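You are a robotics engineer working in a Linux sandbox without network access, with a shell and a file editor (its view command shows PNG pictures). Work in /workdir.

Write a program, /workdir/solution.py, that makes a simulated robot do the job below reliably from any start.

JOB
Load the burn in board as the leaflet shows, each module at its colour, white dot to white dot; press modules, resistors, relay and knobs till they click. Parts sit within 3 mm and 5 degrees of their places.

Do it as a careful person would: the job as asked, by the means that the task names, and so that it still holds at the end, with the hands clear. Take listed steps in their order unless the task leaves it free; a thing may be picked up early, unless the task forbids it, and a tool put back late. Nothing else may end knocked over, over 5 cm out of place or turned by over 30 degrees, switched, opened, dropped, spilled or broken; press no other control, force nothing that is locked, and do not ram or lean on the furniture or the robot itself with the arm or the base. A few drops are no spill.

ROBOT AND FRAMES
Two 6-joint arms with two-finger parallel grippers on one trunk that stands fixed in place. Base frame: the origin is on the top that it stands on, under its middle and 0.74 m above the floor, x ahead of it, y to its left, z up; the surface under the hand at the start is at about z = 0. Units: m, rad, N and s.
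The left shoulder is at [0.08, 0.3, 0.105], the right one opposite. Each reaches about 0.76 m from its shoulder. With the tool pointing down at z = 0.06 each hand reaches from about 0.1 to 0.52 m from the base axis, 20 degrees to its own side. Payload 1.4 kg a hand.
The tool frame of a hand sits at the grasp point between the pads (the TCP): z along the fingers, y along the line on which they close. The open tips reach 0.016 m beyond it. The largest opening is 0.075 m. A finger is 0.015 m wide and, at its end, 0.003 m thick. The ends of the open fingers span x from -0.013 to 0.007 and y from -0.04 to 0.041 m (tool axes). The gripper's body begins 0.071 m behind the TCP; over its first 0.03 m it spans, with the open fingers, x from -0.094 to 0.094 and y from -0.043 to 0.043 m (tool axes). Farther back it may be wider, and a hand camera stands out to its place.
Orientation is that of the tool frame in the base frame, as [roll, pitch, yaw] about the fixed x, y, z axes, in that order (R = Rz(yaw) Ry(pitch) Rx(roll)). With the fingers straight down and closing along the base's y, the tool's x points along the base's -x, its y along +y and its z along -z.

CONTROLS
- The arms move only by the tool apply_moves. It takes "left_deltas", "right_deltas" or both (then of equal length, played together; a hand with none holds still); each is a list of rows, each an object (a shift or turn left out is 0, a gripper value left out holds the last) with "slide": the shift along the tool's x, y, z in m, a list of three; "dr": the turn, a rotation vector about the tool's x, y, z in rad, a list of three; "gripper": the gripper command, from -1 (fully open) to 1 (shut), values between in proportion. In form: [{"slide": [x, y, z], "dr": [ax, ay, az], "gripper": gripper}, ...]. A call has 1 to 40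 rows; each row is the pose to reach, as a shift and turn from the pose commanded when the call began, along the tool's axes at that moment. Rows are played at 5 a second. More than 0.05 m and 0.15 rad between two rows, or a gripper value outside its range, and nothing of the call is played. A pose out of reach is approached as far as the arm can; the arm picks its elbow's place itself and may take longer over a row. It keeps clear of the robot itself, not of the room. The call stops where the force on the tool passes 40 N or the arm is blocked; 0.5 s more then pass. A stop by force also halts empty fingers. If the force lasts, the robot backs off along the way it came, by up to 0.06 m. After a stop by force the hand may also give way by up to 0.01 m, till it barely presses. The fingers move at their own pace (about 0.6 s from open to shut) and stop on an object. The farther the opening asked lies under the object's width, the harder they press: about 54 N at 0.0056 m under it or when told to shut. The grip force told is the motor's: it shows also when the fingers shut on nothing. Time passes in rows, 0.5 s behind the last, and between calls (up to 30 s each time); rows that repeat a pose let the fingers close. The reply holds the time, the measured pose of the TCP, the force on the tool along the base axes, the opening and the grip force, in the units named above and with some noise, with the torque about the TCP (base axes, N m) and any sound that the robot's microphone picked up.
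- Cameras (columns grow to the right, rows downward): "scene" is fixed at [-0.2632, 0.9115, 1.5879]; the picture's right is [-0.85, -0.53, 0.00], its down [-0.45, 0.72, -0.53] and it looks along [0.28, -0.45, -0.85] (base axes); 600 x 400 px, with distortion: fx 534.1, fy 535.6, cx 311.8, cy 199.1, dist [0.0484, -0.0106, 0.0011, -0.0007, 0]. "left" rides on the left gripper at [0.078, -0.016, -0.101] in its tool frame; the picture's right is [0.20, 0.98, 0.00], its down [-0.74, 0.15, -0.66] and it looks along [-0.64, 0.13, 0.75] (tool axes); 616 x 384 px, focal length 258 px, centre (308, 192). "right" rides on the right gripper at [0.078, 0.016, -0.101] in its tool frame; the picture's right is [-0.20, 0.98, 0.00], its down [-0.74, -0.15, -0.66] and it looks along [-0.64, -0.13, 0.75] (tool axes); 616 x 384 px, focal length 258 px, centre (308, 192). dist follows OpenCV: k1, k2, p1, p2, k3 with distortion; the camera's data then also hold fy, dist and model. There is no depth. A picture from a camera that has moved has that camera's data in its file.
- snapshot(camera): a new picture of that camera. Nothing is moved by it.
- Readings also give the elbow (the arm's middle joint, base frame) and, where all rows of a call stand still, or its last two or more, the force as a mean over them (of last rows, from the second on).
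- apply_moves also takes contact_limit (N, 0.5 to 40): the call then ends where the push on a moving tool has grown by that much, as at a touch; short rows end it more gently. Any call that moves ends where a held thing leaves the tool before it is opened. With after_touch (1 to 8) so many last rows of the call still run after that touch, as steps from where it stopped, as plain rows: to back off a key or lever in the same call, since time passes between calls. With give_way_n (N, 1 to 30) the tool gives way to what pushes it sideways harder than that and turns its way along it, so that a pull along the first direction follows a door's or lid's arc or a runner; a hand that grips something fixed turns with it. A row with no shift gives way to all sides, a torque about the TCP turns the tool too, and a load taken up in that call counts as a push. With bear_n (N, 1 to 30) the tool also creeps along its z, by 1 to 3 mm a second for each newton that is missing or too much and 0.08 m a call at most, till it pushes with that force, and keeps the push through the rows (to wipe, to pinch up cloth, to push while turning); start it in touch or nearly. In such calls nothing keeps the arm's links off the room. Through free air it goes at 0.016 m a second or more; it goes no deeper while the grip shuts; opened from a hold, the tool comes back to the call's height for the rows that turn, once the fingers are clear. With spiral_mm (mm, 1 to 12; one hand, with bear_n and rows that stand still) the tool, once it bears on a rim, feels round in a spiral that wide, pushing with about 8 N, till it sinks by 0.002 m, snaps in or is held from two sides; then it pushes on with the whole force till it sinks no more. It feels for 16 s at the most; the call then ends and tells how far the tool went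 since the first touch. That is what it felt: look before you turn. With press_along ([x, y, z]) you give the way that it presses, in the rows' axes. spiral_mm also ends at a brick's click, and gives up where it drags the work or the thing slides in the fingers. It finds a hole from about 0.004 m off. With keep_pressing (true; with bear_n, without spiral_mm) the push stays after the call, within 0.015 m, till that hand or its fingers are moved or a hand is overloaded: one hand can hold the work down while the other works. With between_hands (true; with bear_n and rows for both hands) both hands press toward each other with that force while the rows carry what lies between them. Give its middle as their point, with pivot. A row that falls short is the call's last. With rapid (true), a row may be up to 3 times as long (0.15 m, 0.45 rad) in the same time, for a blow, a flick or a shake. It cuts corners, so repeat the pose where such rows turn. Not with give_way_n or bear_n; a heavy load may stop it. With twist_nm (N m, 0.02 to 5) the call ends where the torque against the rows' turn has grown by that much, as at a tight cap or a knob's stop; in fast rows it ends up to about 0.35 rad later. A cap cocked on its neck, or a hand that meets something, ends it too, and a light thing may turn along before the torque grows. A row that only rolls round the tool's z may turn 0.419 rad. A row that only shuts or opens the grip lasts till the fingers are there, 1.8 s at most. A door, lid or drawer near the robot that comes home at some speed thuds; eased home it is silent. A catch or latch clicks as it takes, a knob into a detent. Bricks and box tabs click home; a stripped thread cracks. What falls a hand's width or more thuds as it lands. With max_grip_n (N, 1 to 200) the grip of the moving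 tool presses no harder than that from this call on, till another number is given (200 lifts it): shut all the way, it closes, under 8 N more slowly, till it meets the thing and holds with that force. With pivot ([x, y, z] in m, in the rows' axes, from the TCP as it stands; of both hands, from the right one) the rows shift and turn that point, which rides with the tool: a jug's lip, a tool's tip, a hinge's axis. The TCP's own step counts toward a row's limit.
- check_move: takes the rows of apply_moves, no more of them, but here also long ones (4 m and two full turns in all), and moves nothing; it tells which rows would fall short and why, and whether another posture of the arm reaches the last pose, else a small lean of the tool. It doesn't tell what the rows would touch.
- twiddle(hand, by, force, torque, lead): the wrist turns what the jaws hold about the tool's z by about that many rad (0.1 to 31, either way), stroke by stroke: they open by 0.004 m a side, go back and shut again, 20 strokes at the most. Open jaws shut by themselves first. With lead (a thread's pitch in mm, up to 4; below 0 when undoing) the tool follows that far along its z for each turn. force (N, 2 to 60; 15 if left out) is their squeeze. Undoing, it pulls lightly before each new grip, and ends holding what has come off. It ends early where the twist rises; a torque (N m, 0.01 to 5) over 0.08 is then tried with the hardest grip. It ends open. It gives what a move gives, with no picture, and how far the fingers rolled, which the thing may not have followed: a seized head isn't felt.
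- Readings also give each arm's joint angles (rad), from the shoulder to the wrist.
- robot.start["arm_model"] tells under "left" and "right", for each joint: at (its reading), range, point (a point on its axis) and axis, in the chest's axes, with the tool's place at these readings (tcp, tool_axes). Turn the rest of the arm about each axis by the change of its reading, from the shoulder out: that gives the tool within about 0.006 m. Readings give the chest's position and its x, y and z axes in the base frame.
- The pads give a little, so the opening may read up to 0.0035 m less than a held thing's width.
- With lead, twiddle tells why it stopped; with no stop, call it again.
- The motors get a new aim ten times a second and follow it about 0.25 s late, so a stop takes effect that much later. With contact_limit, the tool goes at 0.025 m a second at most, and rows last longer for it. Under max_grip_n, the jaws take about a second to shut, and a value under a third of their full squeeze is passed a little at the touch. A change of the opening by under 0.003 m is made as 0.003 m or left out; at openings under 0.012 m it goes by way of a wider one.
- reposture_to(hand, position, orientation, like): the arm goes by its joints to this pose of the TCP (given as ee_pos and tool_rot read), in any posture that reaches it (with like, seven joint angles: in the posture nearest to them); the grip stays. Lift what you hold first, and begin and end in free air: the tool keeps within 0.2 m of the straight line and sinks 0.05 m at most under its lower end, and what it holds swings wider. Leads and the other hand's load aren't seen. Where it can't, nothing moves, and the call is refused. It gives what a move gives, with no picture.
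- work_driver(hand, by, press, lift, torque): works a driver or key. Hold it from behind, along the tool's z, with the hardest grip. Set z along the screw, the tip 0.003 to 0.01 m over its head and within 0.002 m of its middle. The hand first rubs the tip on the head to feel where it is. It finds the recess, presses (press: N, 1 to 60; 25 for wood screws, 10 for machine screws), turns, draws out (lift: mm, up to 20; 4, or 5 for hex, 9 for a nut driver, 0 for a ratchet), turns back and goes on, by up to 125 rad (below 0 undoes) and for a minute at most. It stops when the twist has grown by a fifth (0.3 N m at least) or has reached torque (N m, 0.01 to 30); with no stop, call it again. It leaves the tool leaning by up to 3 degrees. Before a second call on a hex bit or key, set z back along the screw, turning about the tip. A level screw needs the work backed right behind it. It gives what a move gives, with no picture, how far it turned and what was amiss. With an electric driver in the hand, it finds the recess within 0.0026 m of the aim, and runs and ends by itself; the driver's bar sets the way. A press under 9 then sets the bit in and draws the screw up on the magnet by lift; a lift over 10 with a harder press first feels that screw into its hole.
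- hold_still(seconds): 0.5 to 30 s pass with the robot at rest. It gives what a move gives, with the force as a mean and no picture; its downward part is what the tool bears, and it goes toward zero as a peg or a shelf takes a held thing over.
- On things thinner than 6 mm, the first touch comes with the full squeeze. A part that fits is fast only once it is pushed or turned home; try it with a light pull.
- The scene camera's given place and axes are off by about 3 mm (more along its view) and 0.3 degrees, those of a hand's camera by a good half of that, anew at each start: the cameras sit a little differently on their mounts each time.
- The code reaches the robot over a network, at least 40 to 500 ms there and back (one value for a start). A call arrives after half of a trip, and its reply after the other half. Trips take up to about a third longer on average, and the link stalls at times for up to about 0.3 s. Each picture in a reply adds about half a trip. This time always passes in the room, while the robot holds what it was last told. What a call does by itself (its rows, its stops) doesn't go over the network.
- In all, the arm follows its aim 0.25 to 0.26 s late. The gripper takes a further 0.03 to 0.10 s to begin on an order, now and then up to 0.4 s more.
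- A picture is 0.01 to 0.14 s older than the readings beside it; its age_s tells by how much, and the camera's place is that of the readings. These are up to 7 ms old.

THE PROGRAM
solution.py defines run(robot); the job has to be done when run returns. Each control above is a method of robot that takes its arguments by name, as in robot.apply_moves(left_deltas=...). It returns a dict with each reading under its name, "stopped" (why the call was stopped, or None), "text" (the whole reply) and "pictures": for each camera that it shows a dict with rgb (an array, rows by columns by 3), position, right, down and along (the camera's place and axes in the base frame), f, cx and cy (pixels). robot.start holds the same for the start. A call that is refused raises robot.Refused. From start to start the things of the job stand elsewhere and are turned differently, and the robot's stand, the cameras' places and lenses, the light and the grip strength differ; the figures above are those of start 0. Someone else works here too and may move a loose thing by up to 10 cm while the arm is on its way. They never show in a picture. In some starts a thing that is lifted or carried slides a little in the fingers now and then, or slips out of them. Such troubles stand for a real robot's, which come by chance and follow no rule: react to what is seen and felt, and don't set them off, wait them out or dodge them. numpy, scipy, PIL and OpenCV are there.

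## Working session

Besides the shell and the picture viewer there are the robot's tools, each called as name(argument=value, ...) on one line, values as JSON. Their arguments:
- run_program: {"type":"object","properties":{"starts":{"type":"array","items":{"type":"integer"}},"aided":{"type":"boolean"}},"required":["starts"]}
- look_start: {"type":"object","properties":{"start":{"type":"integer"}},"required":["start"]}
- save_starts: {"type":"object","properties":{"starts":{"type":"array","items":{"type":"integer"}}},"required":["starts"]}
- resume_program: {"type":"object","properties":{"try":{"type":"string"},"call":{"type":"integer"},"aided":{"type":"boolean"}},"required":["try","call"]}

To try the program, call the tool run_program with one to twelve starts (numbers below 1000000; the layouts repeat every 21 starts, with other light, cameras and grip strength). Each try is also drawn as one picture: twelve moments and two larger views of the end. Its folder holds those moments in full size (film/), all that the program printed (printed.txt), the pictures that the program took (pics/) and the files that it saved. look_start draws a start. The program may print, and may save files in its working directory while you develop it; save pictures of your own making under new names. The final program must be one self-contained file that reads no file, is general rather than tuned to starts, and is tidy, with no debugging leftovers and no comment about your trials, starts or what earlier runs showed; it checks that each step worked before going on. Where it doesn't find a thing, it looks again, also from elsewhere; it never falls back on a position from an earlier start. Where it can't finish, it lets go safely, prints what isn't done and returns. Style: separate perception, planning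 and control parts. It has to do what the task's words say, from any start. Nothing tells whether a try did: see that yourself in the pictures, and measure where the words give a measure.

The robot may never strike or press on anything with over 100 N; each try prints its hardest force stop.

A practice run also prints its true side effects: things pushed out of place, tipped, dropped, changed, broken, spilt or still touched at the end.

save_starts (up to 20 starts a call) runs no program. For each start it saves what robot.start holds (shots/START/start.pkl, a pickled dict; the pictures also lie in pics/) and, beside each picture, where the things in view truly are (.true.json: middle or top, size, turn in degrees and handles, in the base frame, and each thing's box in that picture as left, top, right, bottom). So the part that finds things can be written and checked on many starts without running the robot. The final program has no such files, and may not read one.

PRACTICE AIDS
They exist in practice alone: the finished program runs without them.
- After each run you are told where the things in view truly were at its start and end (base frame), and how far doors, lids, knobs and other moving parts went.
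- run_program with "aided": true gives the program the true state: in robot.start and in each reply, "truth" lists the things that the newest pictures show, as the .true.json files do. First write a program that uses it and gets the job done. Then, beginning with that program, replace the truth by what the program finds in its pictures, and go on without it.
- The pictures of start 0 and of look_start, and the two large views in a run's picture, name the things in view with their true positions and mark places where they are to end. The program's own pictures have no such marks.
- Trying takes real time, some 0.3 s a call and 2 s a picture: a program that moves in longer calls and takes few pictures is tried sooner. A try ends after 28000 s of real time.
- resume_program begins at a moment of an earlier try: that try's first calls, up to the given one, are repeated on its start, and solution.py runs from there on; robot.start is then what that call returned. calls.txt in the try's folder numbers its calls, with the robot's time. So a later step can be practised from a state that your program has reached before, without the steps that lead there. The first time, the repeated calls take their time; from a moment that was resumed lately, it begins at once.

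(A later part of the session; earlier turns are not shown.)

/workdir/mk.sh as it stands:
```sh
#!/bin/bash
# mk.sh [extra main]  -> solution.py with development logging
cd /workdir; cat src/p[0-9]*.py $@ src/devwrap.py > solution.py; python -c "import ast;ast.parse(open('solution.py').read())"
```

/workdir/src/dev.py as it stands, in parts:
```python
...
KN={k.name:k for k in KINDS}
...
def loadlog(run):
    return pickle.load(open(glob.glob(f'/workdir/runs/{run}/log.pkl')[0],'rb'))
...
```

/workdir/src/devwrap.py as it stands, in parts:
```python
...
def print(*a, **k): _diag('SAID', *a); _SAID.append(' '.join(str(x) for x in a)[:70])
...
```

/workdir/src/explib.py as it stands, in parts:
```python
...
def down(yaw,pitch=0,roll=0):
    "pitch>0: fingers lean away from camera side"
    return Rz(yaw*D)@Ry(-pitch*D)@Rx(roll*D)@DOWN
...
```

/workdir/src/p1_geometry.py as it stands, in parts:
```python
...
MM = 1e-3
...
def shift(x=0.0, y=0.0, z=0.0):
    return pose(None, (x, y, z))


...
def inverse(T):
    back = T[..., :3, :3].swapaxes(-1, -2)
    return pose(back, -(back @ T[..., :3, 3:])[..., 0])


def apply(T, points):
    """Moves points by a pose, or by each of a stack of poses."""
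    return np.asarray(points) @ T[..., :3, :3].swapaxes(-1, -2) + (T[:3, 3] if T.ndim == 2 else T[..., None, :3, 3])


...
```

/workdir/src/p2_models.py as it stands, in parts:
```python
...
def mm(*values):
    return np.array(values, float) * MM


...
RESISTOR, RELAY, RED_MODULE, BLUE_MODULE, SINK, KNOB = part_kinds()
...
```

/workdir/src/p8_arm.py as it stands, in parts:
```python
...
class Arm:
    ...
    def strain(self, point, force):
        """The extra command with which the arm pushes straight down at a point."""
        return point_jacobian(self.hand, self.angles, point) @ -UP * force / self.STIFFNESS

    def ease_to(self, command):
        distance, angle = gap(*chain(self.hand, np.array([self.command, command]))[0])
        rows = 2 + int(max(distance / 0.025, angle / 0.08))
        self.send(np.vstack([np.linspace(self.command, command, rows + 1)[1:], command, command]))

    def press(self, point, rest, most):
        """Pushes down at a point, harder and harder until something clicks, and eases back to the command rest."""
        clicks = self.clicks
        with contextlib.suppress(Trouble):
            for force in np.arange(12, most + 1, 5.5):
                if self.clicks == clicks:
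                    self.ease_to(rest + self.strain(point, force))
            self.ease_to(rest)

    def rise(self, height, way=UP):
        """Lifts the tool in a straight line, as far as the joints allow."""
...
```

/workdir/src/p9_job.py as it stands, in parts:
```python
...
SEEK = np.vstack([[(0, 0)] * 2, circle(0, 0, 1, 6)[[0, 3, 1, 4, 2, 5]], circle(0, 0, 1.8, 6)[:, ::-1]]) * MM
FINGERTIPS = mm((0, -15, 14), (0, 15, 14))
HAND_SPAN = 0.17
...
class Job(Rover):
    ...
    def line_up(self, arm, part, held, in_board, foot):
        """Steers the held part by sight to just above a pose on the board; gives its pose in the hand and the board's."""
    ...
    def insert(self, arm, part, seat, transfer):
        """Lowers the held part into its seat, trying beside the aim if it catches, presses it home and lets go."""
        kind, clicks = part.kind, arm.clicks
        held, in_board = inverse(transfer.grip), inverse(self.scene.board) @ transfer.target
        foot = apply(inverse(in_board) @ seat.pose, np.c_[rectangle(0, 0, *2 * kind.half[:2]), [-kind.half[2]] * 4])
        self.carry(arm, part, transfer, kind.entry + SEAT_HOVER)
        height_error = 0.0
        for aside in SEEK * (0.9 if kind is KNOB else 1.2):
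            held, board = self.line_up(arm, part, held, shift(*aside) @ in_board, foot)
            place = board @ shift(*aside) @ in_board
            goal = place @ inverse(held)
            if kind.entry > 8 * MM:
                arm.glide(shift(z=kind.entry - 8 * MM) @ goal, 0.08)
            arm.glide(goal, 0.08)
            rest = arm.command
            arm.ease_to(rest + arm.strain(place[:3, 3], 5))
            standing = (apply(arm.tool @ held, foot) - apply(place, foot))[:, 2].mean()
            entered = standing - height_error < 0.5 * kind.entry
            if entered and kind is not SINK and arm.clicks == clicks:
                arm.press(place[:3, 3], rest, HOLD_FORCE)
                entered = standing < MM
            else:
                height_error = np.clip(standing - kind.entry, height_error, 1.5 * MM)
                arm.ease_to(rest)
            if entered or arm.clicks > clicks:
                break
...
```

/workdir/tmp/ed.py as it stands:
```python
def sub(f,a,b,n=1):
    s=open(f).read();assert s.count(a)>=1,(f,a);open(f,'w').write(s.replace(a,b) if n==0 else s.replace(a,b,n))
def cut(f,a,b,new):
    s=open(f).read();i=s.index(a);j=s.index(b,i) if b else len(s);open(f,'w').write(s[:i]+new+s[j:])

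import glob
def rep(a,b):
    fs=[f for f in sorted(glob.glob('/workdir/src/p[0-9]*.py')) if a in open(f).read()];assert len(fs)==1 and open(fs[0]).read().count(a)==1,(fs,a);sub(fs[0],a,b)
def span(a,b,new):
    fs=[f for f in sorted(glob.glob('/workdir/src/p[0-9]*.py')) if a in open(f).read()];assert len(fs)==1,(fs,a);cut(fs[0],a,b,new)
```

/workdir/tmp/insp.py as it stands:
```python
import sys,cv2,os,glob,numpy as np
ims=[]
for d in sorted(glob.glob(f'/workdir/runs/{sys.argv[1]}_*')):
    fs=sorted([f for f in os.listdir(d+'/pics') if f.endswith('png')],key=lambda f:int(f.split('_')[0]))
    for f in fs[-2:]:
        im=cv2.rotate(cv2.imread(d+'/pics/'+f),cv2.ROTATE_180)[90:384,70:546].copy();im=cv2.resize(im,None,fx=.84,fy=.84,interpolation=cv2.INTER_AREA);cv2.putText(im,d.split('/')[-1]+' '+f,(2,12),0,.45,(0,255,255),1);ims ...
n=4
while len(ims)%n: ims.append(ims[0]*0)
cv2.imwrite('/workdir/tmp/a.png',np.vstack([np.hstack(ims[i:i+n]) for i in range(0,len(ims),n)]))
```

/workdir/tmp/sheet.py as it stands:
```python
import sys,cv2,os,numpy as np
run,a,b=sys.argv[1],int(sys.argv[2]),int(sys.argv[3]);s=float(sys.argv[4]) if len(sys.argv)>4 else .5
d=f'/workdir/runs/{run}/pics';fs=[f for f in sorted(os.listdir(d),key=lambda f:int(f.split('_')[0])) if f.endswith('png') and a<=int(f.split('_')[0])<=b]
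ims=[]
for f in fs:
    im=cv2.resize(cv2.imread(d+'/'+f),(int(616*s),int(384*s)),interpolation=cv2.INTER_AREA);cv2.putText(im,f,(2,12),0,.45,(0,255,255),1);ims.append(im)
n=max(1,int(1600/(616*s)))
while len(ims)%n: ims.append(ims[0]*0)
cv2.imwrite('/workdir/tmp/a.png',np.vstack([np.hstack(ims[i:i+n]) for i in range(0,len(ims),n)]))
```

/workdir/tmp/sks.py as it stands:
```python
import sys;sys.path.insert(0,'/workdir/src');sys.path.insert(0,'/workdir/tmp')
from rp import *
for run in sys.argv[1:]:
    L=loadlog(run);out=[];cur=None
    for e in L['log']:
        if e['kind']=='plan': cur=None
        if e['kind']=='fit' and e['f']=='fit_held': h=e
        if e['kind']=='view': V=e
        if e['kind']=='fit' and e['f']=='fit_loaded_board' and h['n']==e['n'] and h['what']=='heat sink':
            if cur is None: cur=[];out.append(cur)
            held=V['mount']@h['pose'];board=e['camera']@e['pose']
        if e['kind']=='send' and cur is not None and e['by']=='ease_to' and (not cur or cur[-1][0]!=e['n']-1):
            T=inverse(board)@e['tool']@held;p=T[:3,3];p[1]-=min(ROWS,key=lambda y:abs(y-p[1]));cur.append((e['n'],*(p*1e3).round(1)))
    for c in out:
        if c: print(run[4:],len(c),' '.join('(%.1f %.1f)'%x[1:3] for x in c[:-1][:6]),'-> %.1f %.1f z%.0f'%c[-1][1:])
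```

```bash
cd /workdir && PYTHONPATH=tmp python - <<'E'
from ed import *
rep('''        """Pushes down at a point, harder and harder until something clicks, and eases back to the command rest."""
        clicks = self.clicks
''','''        """Pushes a part down at a point, harder and harder until it clicks, and eases back to the command rest.

        A pop meanwhile is that part's own, and no news of the others.
        """
        clicks, pops = self.clicks, self.pops
''')
rep('''                    self.ease_to(rest + self.strain(point, force))
            self.ease_to(rest)
''','''                    self.ease_to(rest + self.strain(point, force))
            self.ease_to(rest)
        self.pops = pops
''')
rep("for aside in SEEK * (0.9 if kind is KNOB else 1.2):","for aside in SEEK * SEEK_SPREAD.get(kind, 1.2):")
rep('''FINGERTIPS = mm((0, -15, 14)''','''SEEK_SPREAD = {KNOB: 0.9, SINK: (1.9, 0.9)}
FINGERTIPS = mm((0, -15, 14)''')
E
grep -n "class Kind" -B2 src/p2_models.py; ./mk.sh; python tmp/undef.py
```

```text
89-
90-@dataclass(eq=False)
91:class Kind:
undefined set()
unused []
write-only attributes set()
unknown attributes set()
```

run_program(starts=[87,88,89,90,91,92])

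```text
start 87: the program ran to its end; ended at 1551 s after 858 calls; force stops 0; side effects: none; picture: runs/031_start87/film.png
truly, at the start (base frame, m): heat sink middle [0.296, -0.103, 0.011], turned -3.0 degrees; heat sink middle [0.542, -0.261, 0.011], turned -153.0 degrees; red hybrid module middle [0.365, 0.373, 0.015], turned -113.0 degrees; blue hybrid module middle [0.285, 0.267, 0.015], turned -90.0 degrees; blue hybrid module middle [0.424, 0.457, 0.009], turned -88.0 degrees; red hybrid module middle [0.411, 0.267, 0.015], turned -90.0 degrees; blue hybrid module middle [0.493, 0.271, 0.015], turned 151.0 degrees; red hybrid module middle [0.548, 0.395, 0.009], turned -99.0 degrees; blue hybrid module middle [0.296, 0.341, 0.015], turned 40.0 degrees; red hybrid module middle [0.348, 0.267, 0.015], turned -90.0 degrees; load resistor middle [0.492, 0.184, 0.006], turned 157.0 degrees; load resistor middle [0.448, 0.335, 0.012], turned 40.0 degrees; load resistor middle [0.173, 0.377, 0.006], turned -179.0 degrees; load resistor middle [0.492, 0.49, 0.006], turned -8.0 degrees; push knob middle [0.356, -0.253, 0.009], turned -19.0 degrees; push knob middle [0.216, -0.201, 0.009], turned -164.0 degrees
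truly, at the end (base frame, m): heat sink middle [0.362, 0.071, 0.052], turned -90.0 degrees; heat sink middle [0.294, 0.071, 0.052], turned -90.0 degrees; red hybrid module middle [0.362, 0.094, 0.033], turned -90.0 degrees; blue hybrid module middle [0.294, 0.046, 0.033], turned -90.0 degrees; blue hybrid module middle [0.362, 0.142, 0.033], turned -90.0 degrees; red hybrid module middle [0.362, -0.002, 0.033], turned -90.0 degrees; blue hybrid module middle [0.362, 0.046, 0.033], turned -90.0 degrees; red hybrid module middle [0.294, 0.142, 0.033], turned -90.0 degrees; blue hybrid module middle [0.294, 0.094, 0.033], turned -90.0 degrees; red hybrid module middle [0.294, -0.002, 0.033], turned -90.0 degrees; load resistor middle [0.418, -0.002, 0.038], turned 90.0 degrees; load resistor middle [0.418, 0.046, 0.038], turned 90.0 degrees; load resistor middle [0.418, 0.094, 0.038], turned 91.0 degrees; load resistor middle [0.418, 0.142, 0.038], turned 88.0 degrees; push knob middle [0.294, -0.038, 0.056], turned 4.0 degrees; push knob middle [0.362, -0.038, 0.056], turned 137.0 degrees
calls 858 pics 118 sim 1551 cpu 110 {'moves': 27, 'tries': 25, 'taps': 3, 'searches': 0} said 1 ['the board is loaded'] []

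start 88: the program ran to its end; ended at 1550 s after 831 calls; force stops 0; side effects: none; picture: runs/031_start88/film.png
truly, at the start (base frame, m): heat sink middle [0.344, -0.273, 0.011], turned -1.0 degrees; heat sink middle [0.378, -0.335, 0.011], turned 0.0 degrees; red hybrid module middle [0.348, 0.175, 0.015], turned -90.0 degrees; blue hybrid module middle [0.38, 0.235, 0.015], turned 177.0 degrees; red hybrid module middle [0.411, 0.117, 0.015], turned -90.0 degrees; blue hybrid module middle [0.494, 0.112, 0.015], turned 91.0 degrees; red hybrid module middle [0.537, 0.312, 0.009], turned 153.0 degrees; blue hybrid module middle [0.266, 0.178, 0.015], turned 43.0 degrees; red hybrid module middle [0.352, 0.079, 0.012], turned -62.0 degrees; load resistor middle [0.588, 0.286, 0.006], turned 177.0 degrees; load resistor middle [0.175, 0.08, 0.006], turned 114.0 degrees; load resistor middle [0.283, 0.342, 0.006], turned -22.0 degrees; load resistor middle [0.506, 0.041, 0.006], turned 172.0 degrees; push knob middle [0.164, -0.292, 0.009], turned -13.0 degrees; push knob middle [0.616, -0.393, 0.009], turned -47.0 degrees; push knob middle [0.322, -0.503, 0.009], turned 171.0 degrees
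truly, at the end (base frame, m): heat sink middle [0.362, -0.08, 0.052], turned 90.0 degrees; heat sink middle [0.294, -0.079, 0.052], turned 90.0 degrees; red hybrid module middle [0.362, -0.056, 0.033], turned -90.0 degrees; blue hybrid module middle [0.362, -0.104, 0.033], turned -90.0 degrees; blue hybrid module middle [0.362, -0.008, 0.033], turned -90.0 degrees; red hybrid module middle [0.362, -0.152, 0.033], turned -90.0 degrees; red hybrid module middle [0.294, -0.008, 0.033], turned -89.0 degrees; blue hybrid module middle [0.294, -0.056, 0.033], turned -90.0 degrees; red hybrid module middle [0.294, -0.152, 0.032], turned -89.0 degrees; load resistor middle [0.418, -0.056, 0.038], turned 90.0 degrees; load resistor middle [0.418, -0.104, 0.038], turned 89.0 degrees; load resistor middle [0.418, -0.008, 0.038], turned 90.0 degrees; load resistor middle [0.418, -0.152, 0.038], turned -90.0 degrees; push knob middle [0.362, 0.028, 0.056], turned -158.0 degrees; push knob middle [0.362, -0.188, 0.056], turned -14.0 degrees; push knob middle [0.294, -0.188, 0.056], turned -145.0 degrees
calls 831 pics 129 sim 1550 cpu 120 {'moves': 32, 'tries': 21, 'taps': 3, 'searches': 0} said 5 ['red module 1: the part has slipped from the left hand', 'red module 3: no clear way for the left arm', 'red module 3: no clear way for the left arm'] ['the board is loaded']

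start 89: the program ran to its end; ended at 2032 s after 948 calls; force stops 0; side effects: none; picture: runs/031_start89/film.png
truly, at the start (base frame, m): heat sink middle [0.313, -0.17, 0.011], turned -6.0 degrees; heat sink middle [0.343, -0.268, 0.011], turned 2.0 degrees; red hybrid module middle [0.344, 0.29, 0.015], turned -65.0 degrees; blue hybrid module middle [0.2, 0.181, 0.009], turned 55.0 degrees; blue hybrid module middle [0.411, 0.275, 0.015], turned 90.0 degrees; red hybrid module middle [0.404, 0.192, 0.015], turned -142.0 degrees; blue hybrid module middle [0.505, 0.144, 0.009], turned -8.0 degrees; red hybrid module middle [0.474, 0.275, 0.015], turned 90.0 degrees; blue hybrid module middle [0.237, 0.366, 0.012], turned -102.0 degrees; red hybrid module middle [0.348, 0.217, 0.015], turned -90.0 degrees; load resistor middle [0.618, 0.356, 0.006], turned -95.0 degrees; load resistor middle [0.43, 0.394, 0.006], turned 123.0 degrees; load resistor middle [0.287, 0.179, 0.01], turned -26.0 degrees; load resistor middle [0.532, 0.337, 0.006], turned 104.0 degrees; push knob middle [0.195, -0.352, 0.009], turned 26.0 degrees; push knob middle [0.26, -0.395, 0.009], turned -86.0 degrees
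truly, at the end (base frame, m): heat sink middle [0.361, 0.019, 0.052], turned 90.0 degrees; heat sink middle [0.293, 0.019, 0.052], turned 90.0 degrees; red hybrid module middle [0.294, 0.092, 0.033], turned -90.0 degrees; blue hybrid module middle [0.362, -0.004, 0.033], turned -90.0 degrees; blue hybrid module middle [0.294, 0.044, 0.033], turned -90.0 degrees; red hybrid module middle [0.294, -0.052, 0.033], turned -91.0 degrees; blue hybrid module middle [0.294, -0.004, 0.033], turned -90.0 degrees; red hybrid module middle [0.362, 0.044, 0.033], turned -90.0 degrees; blue hybrid module middle [0.362, 0.092, 0.033], turned -89.0 degrees; red hybrid module middle [0.362, -0.052, 0.033], turned -90.0 degrees; load resistor middle [0.418, 0.044, 0.038], turned 90.0 degrees; load resistor middle [0.418, 0.092, 0.038], turned -90.0 degrees; load resistor middle [0.418, -0.052, 0.038], turned 90.0 degrees; load resistor middle [0.418, -0.004, 0.038], turned -90.0 degrees; push knob middle [0.362, -0.088, 0.056], turned 136.0 degrees; push knob middle [0.294, -0.088, 0.056], turned -30.0 degrees
calls 948 pics 134 sim 2032 cpu 177 {'moves': 29, 'tries': 40, 'taps': 1, 'searches': 0} said 3 ['relay 1: the fingers do not get down round the relay', 'blue module 1: the blue module is not where it was', 'the board is loaded'] []

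start 90: the program ran to its end; ended at 1910 s after 1060 calls; force stops 0; side effects: none; picture: runs/031_start90/film.png
truly, at the start (base frame, m): heat sink middle [0.114, -0.166, 0.011], turned -11.0 degrees; heat sink middle [0.564, -0.435, 0.011], turned -11.0 degrees; red hybrid module middle [0.262, 0.211, 0.015], turned -141.0 degrees; blue hybrid module middle [0.414, 0.263, 0.015], turned 50.0 degrees; red hybrid module middle [0.411, 0.167, 0.015], turned -90.0 degrees; blue hybrid module middle [0.474, 0.167, 0.015], turned -90.0 degrees; red hybrid module middle [0.401, 0.351, 0.009], turned -102.0 degrees; blue hybrid module middle [0.134, 0.055, 0.009], turned -10.0 degrees; red hybrid module middle [0.348, 0.167, 0.015], turned -90.0 degrees; load resistor middle [0.204, 0.064, 0.006], turned 79.0 degrees; load resistor middle [0.555, 0.307, 0.006], turned 65.0 degrees; load resistor middle [0.476, 0.074, 0.006], turned -156.0 degrees; load resistor middle [0.535, 0.369, 0.006], turned -12.0 degrees; push knob middle [0.303, -0.371, 0.009], turned 54.0 degrees; push knob middle [0.325, -0.227, 0.009], turned -33.0 degrees; push knob middle [0.485, -0.198, 0.009], turned 9.0 degrees
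truly, at the end (base frame, m): heat sink middle [0.362, -0.031, 0.052], turned 90.0 degrees; heat sink middle [0.293, -0.031, 0.052], turned 90.0 degrees; red hybrid module middle [0.362, -0.006, 0.033], turned -90.0 degrees; blue hybrid module middle [0.362, -0.054, 0.033], turned -90.0 degrees; blue hybrid module middle [0.362, 0.042, 0.033], turned -90.0 degrees; red hybrid module middle [0.294, -0.102, 0.033], turned -90.0 degrees; red hybrid module middle [0.294, 0.042, 0.033], turned -90.0 degrees; blue hybrid module middle [0.294, -0.054, 0.033], turned -90.0 degrees; red hybrid module middle [0.362, -0.102, 0.033], turned -90.0 degrees; load resistor middle [0.418, -0.102, 0.038], turned 90.0 degrees; load resistor middle [0.418, -0.006, 0.038], turned 90.0 degrees; load resistor middle [0.418, -0.054, 0.038], turned 90.0 degrees; load resistor middle [0.418, 0.042, 0.038], turned -90.0 degrees; push knob middle [0.294, -0.138, 0.056], turned 115.0 degrees; push knob middle [0.362, -0.138, 0.056], turned -16.0 degrees; push knob middle [0.294, 0.078, 0.056], turned -104.0 degrees
calls 1060 pics 144 sim 1910 cpu 142 {'moves': 30, 'tries': 37, 'taps': 1, 'searches': 1} said 3 ['resistor 3: the left arm fell short: row 1 (row 1: the arm would meet ', 'heat sink 2: the part has slipped from the right hand', 'the board is loaded'] []

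start 91: the program ran to its end; ended at 1409 s after 740 calls; force stops 0; side effects: none; picture: runs/031_start91/film.png
truly, at the start (base frame, m): heat sink middle [0.297, -0.299, 0.011], turned 0.0 degrees; heat sink middle [0.403, -0.365, 0.011], turned -175.0 degrees; red hybrid module middle [0.248, 0.175, 0.015], turned -90.0 degrees; blue hybrid module middle [0.183, 0.086, 0.014], turned -126.0 degrees; blue hybrid module middle [0.297, 0.133, 0.015], turned -173.0 degrees; red hybrid module middle [0.261, 0.074, 0.009], turned -91.0 degrees; blue hybrid module middle [0.387, -0.017, 0.009], turned -45.0 degrees; red hybrid module middle [0.401, 0.186, 0.015], turned 82.0 degrees; blue hybrid module middle [0.185, 0.175, 0.015], turned -90.0 degrees; red hybrid module middle [0.248, 0.117, 0.015], turned -90.0 degrees; load resistor middle [0.337, 0.33, 0.006], turned -7.0 degrees; load resistor middle [0.394, 0.049, 0.006], turned -140.0 degrees; load resistor middle [0.136, 0.145, 0.009], turned 115.0 degrees; load resistor middle [0.082, 0.044, 0.006], turned -74.0 degrees; push knob middle [0.38, -0.464, 0.009], turned 12.0 degrees; push knob middle [0.397, -0.229, 0.009], turned 56.0 degrees
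truly, at the end (base frame, m): heat sink middle [0.261, -0.079, 0.052], turned 90.0 degrees; heat sink middle [0.194, -0.08, 0.052], turned -90.0 degrees; red hybrid module middle [0.262, -0.056, 0.033], turned -90.0 degrees; blue hybrid module middle [0.262, -0.104, 0.033], turned -90.0 degrees; blue hybrid module middle [0.194, -0.056, 0.033], turned -90.0 degrees; red hybrid module middle [0.194, -0.152, 0.033], turned -90.0 degrees; blue hybrid module middle [0.194, -0.104, 0.033], turned -90.0 degrees; red hybrid module middle [0.194, -0.008, 0.033], turned -90.0 degrees; blue hybrid module middle [0.262, -0.008, 0.033], turned -90.0 degrees; red hybrid module middle [0.262, -0.152, 0.033], turned -90.0 degrees; load resistor middle [0.318, -0.008, 0.038], turned -90.0 degrees; load resistor middle [0.318, -0.104, 0.038], turned 90.0 degrees; load resistor middle [0.318, -0.056, 0.038], turned -90.0 degrees; load resistor middle [0.318, -0.152, 0.038], turned -91.0 degrees; push knob middle [0.194, -0.188, 0.056], turned 55.0 degrees; push knob middle [0.194, 0.028, 0.056], turned 40.0 degrees
calls 740 pics 115 sim 1409 cpu 122 {'moves': 26, 'tries': 25, 'taps': 2, 'searches': 0} said 3 ['resistor 3: the resistor has slid too far in the fingers', 'blue module 4: the part has slipped from the right hand', 'the board is loaded'] []

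start 92: the program ran to its end; ended at 1676 s after 851 calls; force stops 0; side effects: none; picture: runs/031_start92/film.png
truly, at the start (base frame, m): heat sink middle [0.378, -0.22, 0.011], turned 0.0 degrees; heat sink middle [0.222, -0.383, 0.011], turned 84.0 degrees; red hybrid module middle [0.352, 0.272, 0.015], turned -32.0 degrees; blue hybrid module middle [0.411, 0.225, 0.015], turned 90.0 degrees; red hybrid module middle [0.411, 0.167, 0.015], turned -90.0 degrees; blue hybrid module middle [0.5, 0.179, 0.015], turned 104.0 degrees; red hybrid module middle [0.516, 0.237, 0.012], turned -100.0 degrees; blue hybrid module middle [0.242, 0.217, 0.012], turned 36.0 degrees; red hybrid module middle [0.348, 0.167, 0.015], turned -90.0 degrees; load resistor middle [0.402, 0.397, 0.006], turned 179.0 degrees; load resistor middle [0.638, 0.196, 0.006], turned -42.0 degrees; load resistor middle [0.189, 0.116, 0.006], turned 149.0 degrees; load resistor middle [0.557, 0.324, 0.006], turned 7.0 degrees; push knob middle [0.612, -0.353, 0.009], turned -43.0 degrees; push knob middle [0.34, -0.26, 0.009], turned -8.0 degrees; push knob middle [0.467, -0.024, 0.009], turned -151.0 degrees
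truly, at the end (base frame, m): heat sink middle [0.361, -0.031, 0.052], turned 90.0 degrees; heat sink middle [0.293, -0.03, 0.052], turned -90.0 degrees; red hybrid module middle [0.294, 0.042, 0.033], turned -90.0 degrees; blue hybrid module middle [0.294, -0.054, 0.033], turned -89.0 degrees; blue hybrid module middle [0.362, 0.042, 0.033], turned -90.0 degrees; red hybrid module middle [0.294, -0.102, 0.033], turned -90.0 degrees; blue hybrid module middle [0.362, -0.054, 0.033], turned -90.0 degrees; red hybrid module middle [0.362, -0.006, 0.033], turned -90.0 degrees; blue hybrid module middle [0.294, -0.006, 0.033], turned -89.0 degrees; red hybrid module middle [0.362, -0.102, 0.033], turned -90.0 degrees; load resistor middle [0.418, 0.042, 0.038], turned -90.0 degrees; load resistor middle [0.418, -0.054, 0.038], turned 90.0 degrees; load resistor middle [0.418, -0.102, 0.038], turned -90.0 degrees; push knob middle [0.362, -0.138, 0.056], turned 12.0 degrees; push knob middle [0.294, 0.078, 0.056], turned 147.0 degrees; push knob middle [0.362, 0.078, 0.056], turned -123.0 degrees
calls 851 pics 135 sim 1676 cpu 142 {'moves': 33, 'tries': 22, 'taps': 3, 'searches': 0} said 5 ['resistor 3: the right arm fell short: row 29 (row 29: the arm would me', 'resistor 4: the fingers did not close on the resistor', 'red module 1: the red module has slid too far in the fingers'] ['the board is loaded']
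```

```bash
cd /workdir && grep -H "MISSING\|SAID\|pop" runs/031_*/diag.txt | cut -c10-170; for s in 89 90; do echo; awk '/lined up/{n++} /clicked/{printf "%s %s %s:%d ", $2,$3,$4,n; n=0}' runs/031_start$s/diag.txt; done; echo; python tmp/sks.py $(ls runs | grep -E "^(031)"); python tmp/insp.py 031
```

```text
start87/diag.txt:858 SAID the board is loaded
start88/diag.txt:401 SAID red module 1: the part has slipped from the left hand
start88/diag.txt:471    call apply_moves {'heard': 'pop'}
start88/diag.txt:484 SAID red module 3: no clear way for the left arm
start88/diag.txt:484 SAID red module 3: no clear way for the left arm
start88/diag.txt:764 SAID knob 3: the right arm fell short: row 3 (row 3: the arm would meet the robot's body; short by 0.003 m and 0.0 rad)
start88/diag.txt:831 SAID the board is loaded
start89/diag.txt:273 SAID relay 1: the fingers do not get down round the relay
start89/diag.txt:333 SAID blue module 1: the blue module is not where it was
start89/diag.txt:948 SAID the board is loaded
start90/diag.txt:188 SAID resistor 3: the left arm fell short: row 1 (row 1: the arm would meet the robot's body; short by 0.005 m and 0.017 rad)
start90/diag.txt:690 SAID heat sink 2: the part has slipped from the right hand
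start90/diag.txt:1060 SAID the board is loaded
start91/diag.txt:155 SAID resistor 3: the resistor has slid too far in the fingers
start91/diag.txt:502 SAID blue module 4: the part has slipped from the right hand
start91/diag.txt:740 SAID the board is loaded
start92/diag.txt:175 SAID resistor 3: the right arm fell short: row 29 (row 29: the arm would meet the robot's body; short by 0.007 m and 0.07 rad)
start92/diag.txt:227 SAID resistor 4: the fingers did not close on the resistor
start92/diag.txt:363 SAID red module 1: the red module has slid too far in the fingers
start92/diag.txt:689   MISSING 689 red module [ 0.286 -0.102  0.032] inspection
start92/diag.txt:716 SAID knob 1: the knob in the fingers and the board do not both show
start92/diag.txt:851 SAID the board is loaded

resistor 1: clicked:1 resistor 2: clicked:1 resistor 3: clicked:1 resistor 4: clicked:1 relay 1: clicked:1 blue module 1::1 red module 1::1 blue module 2::1 red module 2::1 red module 3::1 blue module 3::1 blue module 4::1 red module 4::1 heat sink 1::1 heat sink 2::1 knob 1: clicked:1 knob 2: clicked:9 knob 3: clicked:1 knob 4: clicked:14 
resistor 1: clicked:3 resistor 2: clicked:1 resistor 3: clicked:1 resistor 4: clicked:1 relay 1: clicked:1 blue module 1::1 red module 1::1 blue module 2::2 red module 2::1 red module 3::1 blue module 3::1 blue module 4::3 red module 4::1 heat sink 1::2 heat sink 2::13 knob 1: clicked:1 knob 2: clicked:1 knob 3: clicked:1 knob 4: clicked:1 
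start87 2 (-2.1 -0.9) -> -0.4 0.4 z31
start87 1  -> 1.2 -0.9 z30
start88 1  -> -1.3 -0.6 z31
start88 1  -> -1.4 -0.1 z31
start89 1  -> 0.4 -0.8 z30
start89 1  -> 0.3 -0.9 z31
start90 2 (0.5 -0.1) -> -1.7 0.2 z30
start90 13 (2.1 -1.5) (1.2 -1.7) (3.6 -1.2) (0.2 -2.4) (3.3 -1.7) (1.0 -3.0) -> -2.7 -1.5 z31
start91 1  -> -0.6 -0.2 z31
start91 2 (-2.7 0.9) -> -0.7 0.2 z31
start92 1  -> 0.1 -0.5 z30
start92 1  -> -0.0 -0.2 z30
```

View /workdir/tmp/a.png

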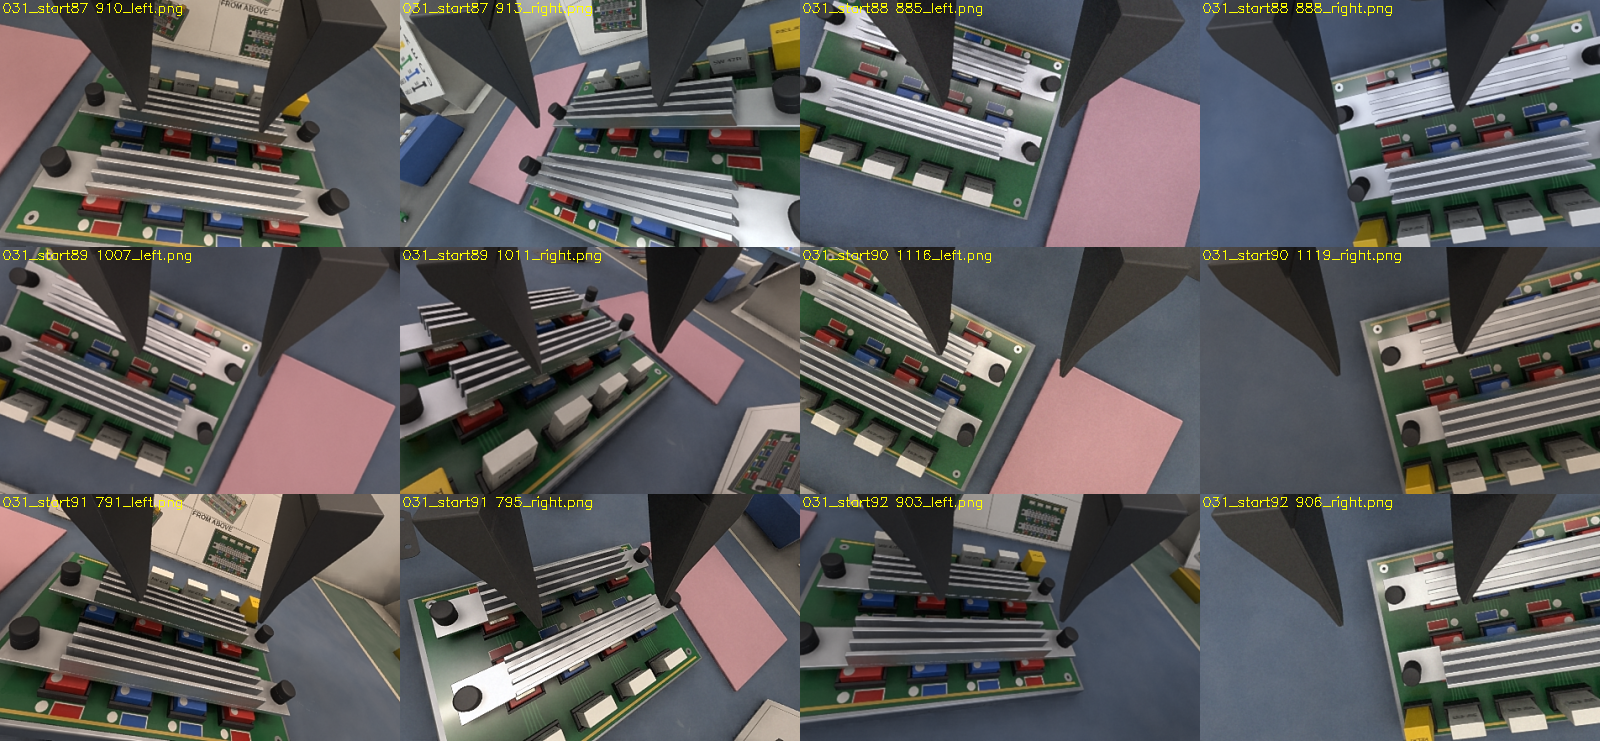

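```bash
cd /workdir && cat > tmp/kns.py <<'E'
import sys;sys.path.insert(0,'/workdir/src');sys.path.insert(0,'/workdir/tmp')
from rp import *
for run in sys.argv[2:]:
    L=loadlog(run);out=[];cur=None;C={e['n']:e for e in L['log'] if e['kind']=='call'};prev=None
    for e in L['log']:
        if e['kind']=='plan': cur=None;P=e
        if e['kind']=='fit' and e['f']=='fit_held': h=e
        if e['kind']=='view': V=e
        if e['kind']=='fit' and e['f']=='fit_loaded_board' and h['n']==e['n'] and h['what']==sys.argv[1]:
            if cur is None: cur=[];out.append((P['seat'],V['hand'],cur))
            held=V['mount']@h['pose'];board=e['camera']@e['pose'];hh=h;eye=(inverse(board)@e['camera'])[:3,3]-P['seatpose'][:3,3]
        if e['kind']=='send' and cur is not None and e['by']=='ease_to' and prev!='ease_to':
            T=inverse(board)@e['tool']@held;p=T[:3,3]-P['seatpose'][:3,3];cur.append((hh['n'],*(p*1e3).round(1),hh['quality'],held[:3,3]*1e3,eye*1e3))
        if e['kind']=='send': prev=e['by']
    for s,hand,c in out:
        if c: print(run[4:],s,hand[0],len(c),' '.join('(%.1f %.1f %.0f)'%x[1:4] for x in c[:-1]),'-> %d %.1f %.1f z%.0f q%.2f'%c[-1][:5],c[-1][5].round(1),c[-1][6].round())
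E
python tmp/kns.py knob 031_start89 031_start87 031_start90 030_start82; awk '$1>=800' runs/031_start89/diag.txt | cut -c1-120 | head -30
```

```text
start89 knob 1 r 1  -> 654 0.6 -1.5 z2 q0.55 [-0.5  0.1  8.7] [ 18.  38. 146.]
start89 knob 2 r 9 (1.0 -2.1 8) (0.4 -0.8 7) (0.5 -0.6 8) (-0.4 -1.4 8) (2.4 -1.6 9) (0.3 -2.2 8) (0.8 -0.2 8) (1.6 -2.7 8) -> 763 -0.1 1.8 z2 q0.53 [-0.8 -0.2  7.3] [ 25. -77. 125.]
start89 knob 3 r 1  -> 797 0.6 -0.9 z1 q0.53 [-0.4  0.2  8.9] [ 16.  55. 136.]
start89 knob 4 r 14 (1.4 -1.0 7) (1.2 -1.7 7) (1.9 -0.9 9) (0.6 -1.5 8) (1.1 0.0 8) (1.2 -2.5 8) (0.8 -0.4 8) (2.6 -2.7 8) (2.1 -0.2 8) (2.6 0.3 8) (3.2 -2.4 8) (1.2 -2.7 9) (-0.0 -2.2 8) -> 933 -1.5 2.0 z1 q0.58 [ 0.6 -0.2  7.1] [ 42. -68. 123.]
start87 knob 1 l 1  -> 757 -0.3 1.3 z-0 q0.70 [0.6 0.2 7.5] [-25. -75. 122.]
start87 knob 2 r 1  -> 784 0.6 0.5 z0 q0.84 [-1.6 -0.1  7.2] [-78. -26. 120.]
start87 knob 3 r 1  -> 813 -0.1 0.1 z2 q0.73 [ 0.5  0.2 18.3] [-39.  -2. 151.]
start87 knob 4 r 1  -> 841 -0.2 -0.1 z1 q0.63 [-0.5  0.   7.4] [ 27. -77. 121.]
start90 knob 1 r 1  -> 970 -0.1 -0.3 z1 q0.52 [0.1 0.1 8.6] [ 31.  49. 132.]
start90 knob 2 r 1  -> 995 -0.8 0.2 z0 q0.65 [-1.2 -0.1  7.3] [ 26. -75. 120.]
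start90 knob 3 r 1  -> 1023 0.1 -1.3 z0 q0.50 [1.  0.1 9.4] [ 34.  57. 131.]
start90 knob 4 r 1  -> 1044 -0.2 -0.4 z2 q0.61 [0.9 0.1 8.4] [ 43. -65. 122.]
start82 knob 1 l 1  -> 945 -0.1 0.1 z1 q0.63 [-1.4 -0.1  8.2] [ 67. -20. 133.]
start82 knob 2 r 1  -> 969 0.1 0.5 z1 q0.58 [-0.  -0.1  7.8] [ 26. -76. 123.]
start82 knob 3 r 1  -> 1013 0.3 -0.2 z0 q0.59 [ 1.  -0.  10.2] [ 35.  56. 134.]
start82 knob 4 r 1  -> 1041 -0.5 0.9 z2 q0.56 [ 1.3 -0.1  8.3] [ 24. -76. 123.]
800   lined up held moved 0.6mm 1.6deg, board off 2.5mm h0.56+0.9 B0.73/342 h0.53+0.9 B0.71/319
805   pressed 1 steps
807 knob 3: clicked 1 home 1
813  pick knob right at 0.254 -0.396 0.009 tilt 0>0 w16 cost 1.5 final 1 l0.88+0.8
819   lined up held moved 0.5mm 0.3deg, board off 1.2mm h0.70+0.9 B0.74/593 h0.64+1.0 B0.72/521
828   lined up held moved 0.1mm 0.1deg, board off 1.3mm h0.68+1.0 B0.73/537
837   lined up held moved 0.1mm 0.0deg, board off 1.6mm h0.67+1.0 B0.73/531
848   lined up held moved 0.1mm 0.3deg, board off 1.5mm h0.62+1.0 B0.74/524
855   lined up held moved 0.1mm 0.2deg, board off 1.5mm h0.62+1.0 B0.75/544
862   lined up held moved 0.0mm 0.1deg, board off 1.5mm h0.69+1.0 B0.74/527
870   lined up held moved 0.0mm 0.0deg, board off 1.4mm h0.58+1.0 B0.73/524
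878   lined up held moved 0.1mm 0.2deg, board off 1.4mm h0.61+1.0 B0.74/532
887   lined up held moved 0.0mm 0.1deg, board off 1.6mm h0.65+0.9 B0.74/519
893   lined up held moved 0.1mm 0.3deg, board off 1.4mm h0.66+1.0 B0.74/532
903   lined up held moved 0.0mm 0.1deg, board off 1.4mm h0.66+1.0 B0.75/530
914   lined up held moved 0.1mm 0.2deg, board off 1.9mm h0.60+1.0 B0.75/535
927   lined up held moved 0.1mm 0.1deg, board off 0.7mm h0.66+0.9 B0.73/518 h0.63+0.9 B0.73/528
934   lined up held moved 0.1mm 0.0deg, board off 1.5mm h0.58+1.0 B0.74/536
939   pressed 1 steps
941 knob 4: clicked 1 home 1
948 inspected in 7 calls B0.78/1053 B0.66/698
948 SAID the board is loaded
```

```bash
cd /workdir && cat > tmp/drift.py <<'E'
import sys;sys.path.insert(0,'/workdir/src');sys.path.insert(0,'/workdir/tmp')
from rp import *
first={}
for run in sys.argv[1:]:
    L=loadlog(run);out=[];cur=None;prev=None;h={'n':-1}
    for e in L['log']:
        if e['kind']=='plan': cur=None;P=e
        if e['kind']=='fit' and e['f']=='fit_held': h=e
        if e['kind']=='view': V=e
        if e['kind']=='fit' and e['f']=='fit_loaded_board' and h['n']==e['n']:
            if cur is None: cur=[];out.append((P['seat'],h['what'],cur))
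            held=V['mount']@h['pose'];board=e['camera']@e['pose']
        if e['kind']=='send' and cur is not None and e['by']=='ease_to' and prev=='follow':
            T=inverse(board)@e['tool']@held;f=T[:3,3]-KN[out[-1][1]].half[2]*T[:3,np.abs(T[2,:3]).argmax()]*np.sign(T[2,np.abs(T[2,:3]).argmax()]);cur.append((f-P['seatpose'][:3,3])[:2]*1e3)
        if e['kind']=='send': prev=e['by']
    for s,k,c in out:
        c=np.array(c)
        if 3<=len(c)<=14:
            sp=.9 if k=='knob' else (1.9,.9) if k=='heat sink' and run>='031' else 1.2
            d=c[:-1]-(SEEK*sp*1e3)[:len(c)-1];print(run[4:],s,len(c),'drift',d.mean(0).round(1),'sd',d.std(0).round(1),'first',d[0].round(1),'end',c[-1].round(1))
E
python tmp/drift.py $(ls runs | grep -E "^(018|022|029|030|031)"); python tmp/sheet.py 031_start92 730 740 1.2
```

```text
start42 knob 3 3 drift [-0.7 -0.8] sd [0.4 0.1] first [-1.1 -0.7] end [ 1.7 -0.1]
start43 resistor 2 3 drift [0.1 0.3] sd [1.3 0.5] first [ 1.4 -0.1] end [-1.5  1.6]
start43 resistor 3 5 drift [ 0.2 -0.3] sd [0.5 0.2] first [ 0.7 -0.3] end [-6.  -3.5]
start49 blue module 4 3 drift [0. 0.] sd [1.1 0.8] first [ 1.1 -0.8] end [ 1.3 -0.4]
start60 heat sink 2 14 drift [ 0.  -0.2] sd [1.  0.5] first [-2.2  0.8] end [-0.5  0.7]
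start63 heat sink 2 4 drift [ 1.9 -1.5] sd [0.3 1. ] first [ 1.5 -2.7] end [ 0.7 -0.8]
start65 heat sink 1 4 drift [ 0.6 -0.8] sd [0.4 0.7] first [ 0.5 -0.5] end [-2.4  0.4]
start77 blue module 2 3 drift [1.  0.4] sd [0.  0.1] first [1.  0.3] end [ 1.  -0.4]
start82 heat sink 1 14 drift [ 1.  -0.8] sd [0.9 0.6] first [ 2.5 -1.1] end [-1.9  0.5]
start82 heat sink 2 4 drift [-0.7  1. ] sd [1.  0.1] first [0.7 0.9] end [-4.6  0.7]
start83 heat sink 1 8 drift [ 1.5 -0.7] sd [1.3 0.4] first [ 4.6 -1. ] end [-0.3  0.7]
start85 resistor 3 3 drift [-1.   1.1] sd [1.  0.3] first [-0.   1.5] end [-1.7  1. ]
start87 resistor 1 3 drift [-0.6 -0.2] sd [1.1 0.8] first [-1.6 -1.1] end [-0.3  0.7]
start87 resistor 3 3 drift [-0.6 -1. ] sd [0.9 0.8] first [-1.6 -1.8] end [0.4 2.1]
start87 red module 3 4 drift [0.5 0.7] sd [1.1 0.3] first [0.6 1. ] end [-0.9 -0.9]
start88 resistor 3 3 drift [-0.4 -0.6] sd [1.1 0.6] first [ 0.8 -1.2] end [-2.   0.9]
start89 knob 2 9 drift [ 0.8 -1.4] sd [0.7 0.6] first [ 1.  -2.1] end [-0.2  1.8]
start89 knob 4 14 drift [ 1.4 -1.3] sd [0.4 0.4] first [ 1.4 -1. ] end [-1.6  2. ]
start90 resistor 1 3 drift [-1.3 -0.5] sd [0.3 0.4] first [-1.  -0.8] end [0.6 0.2]
start90 blue module 4 3 drift [ 0.1 -0.3] sd [0.  0.1] first [ 0.1 -0.2] end [ 0.  -0.4]
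start90 heat sink 2 13 drift [ 1.7 -1.8] sd [0.5 0.4] first [ 2.1 -1.4] end [-2.7 -1.6]
start91 knob 1 3 drift [-0.8 -0.5] sd [0.3 0.1] first [-0.5 -0.4] end [0.8 0.1]
start92 red module 4 3 drift [-0.3 -0.9] sd [0.3 0.3] first [-0.  -1.1] end [-1.8 -2.1]
```

View /workdir/tmp/a.png

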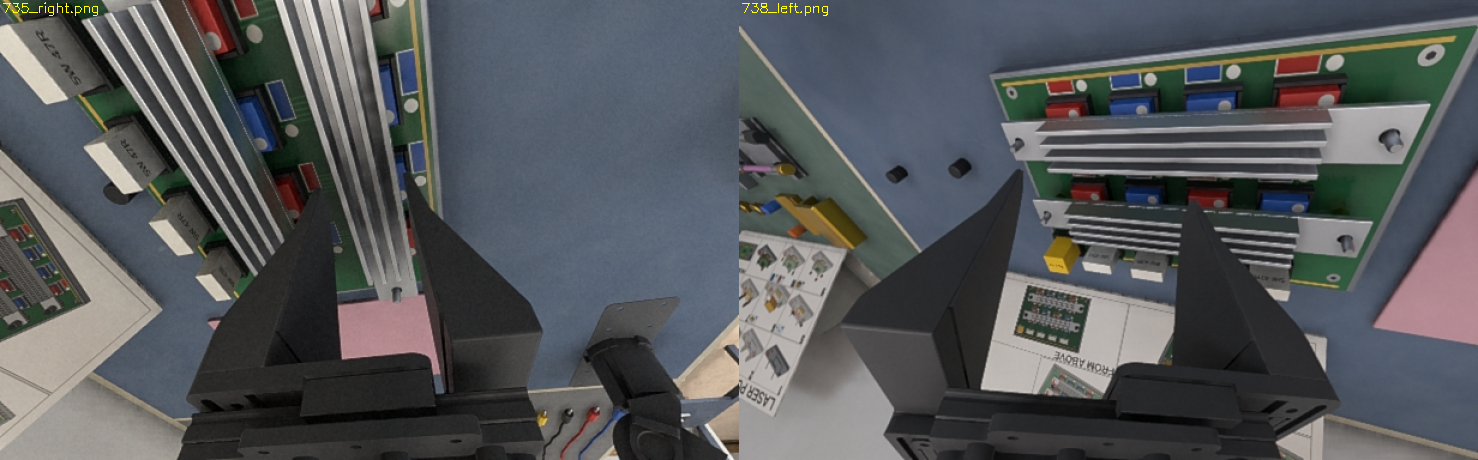

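```bash
cd /workdir && python tmp/sheet.py 031_start92 740 742 2; PYTHONPATH=tmp python - <<'E'
from ed import *
rep('''        height_error = 0.0
        for aside in SEEK * SEEK_SPREAD.get(kind, 1.2):
            held, board = self.line_up(arm, part, held, shift(*aside) @ in_board, foot)
            place = board @ shift(*aside) @ in_board
''','''        height_error, drift = 0.0, np.zeros(2)
        for aside in SEEK * SEEK_SPREAD.get(kind, 1.2):
            aim = shift(*(aside - drift)) @ in_board
            held, board = self.line_up(arm, part, held, aim, foot)
            place = board @ aim
''')
rep('''            standing = (apply(arm.tool @ held, foot) - apply(place, foot))[:, 2].mean()
''','''            *sideways, standing = (apply(arm.tool @ held, foot) - apply(place, foot)).mean(0) @ board[:3, :3]
            drift = (drift + np.clip(sideways, -2.5 * MM, 2.5 * MM)) / 2
''')
rep('''"""Lowers the held part into its seat, trying beside the aim if it catches, presses it home and lets go."""
''','''"""Lowers the held part into its seat, presses it home and lets go.

        If it catches, the next try aims beside the last and allows for the arm's drift on the way down.
        """
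''')
E
```

```text
(no output)
```

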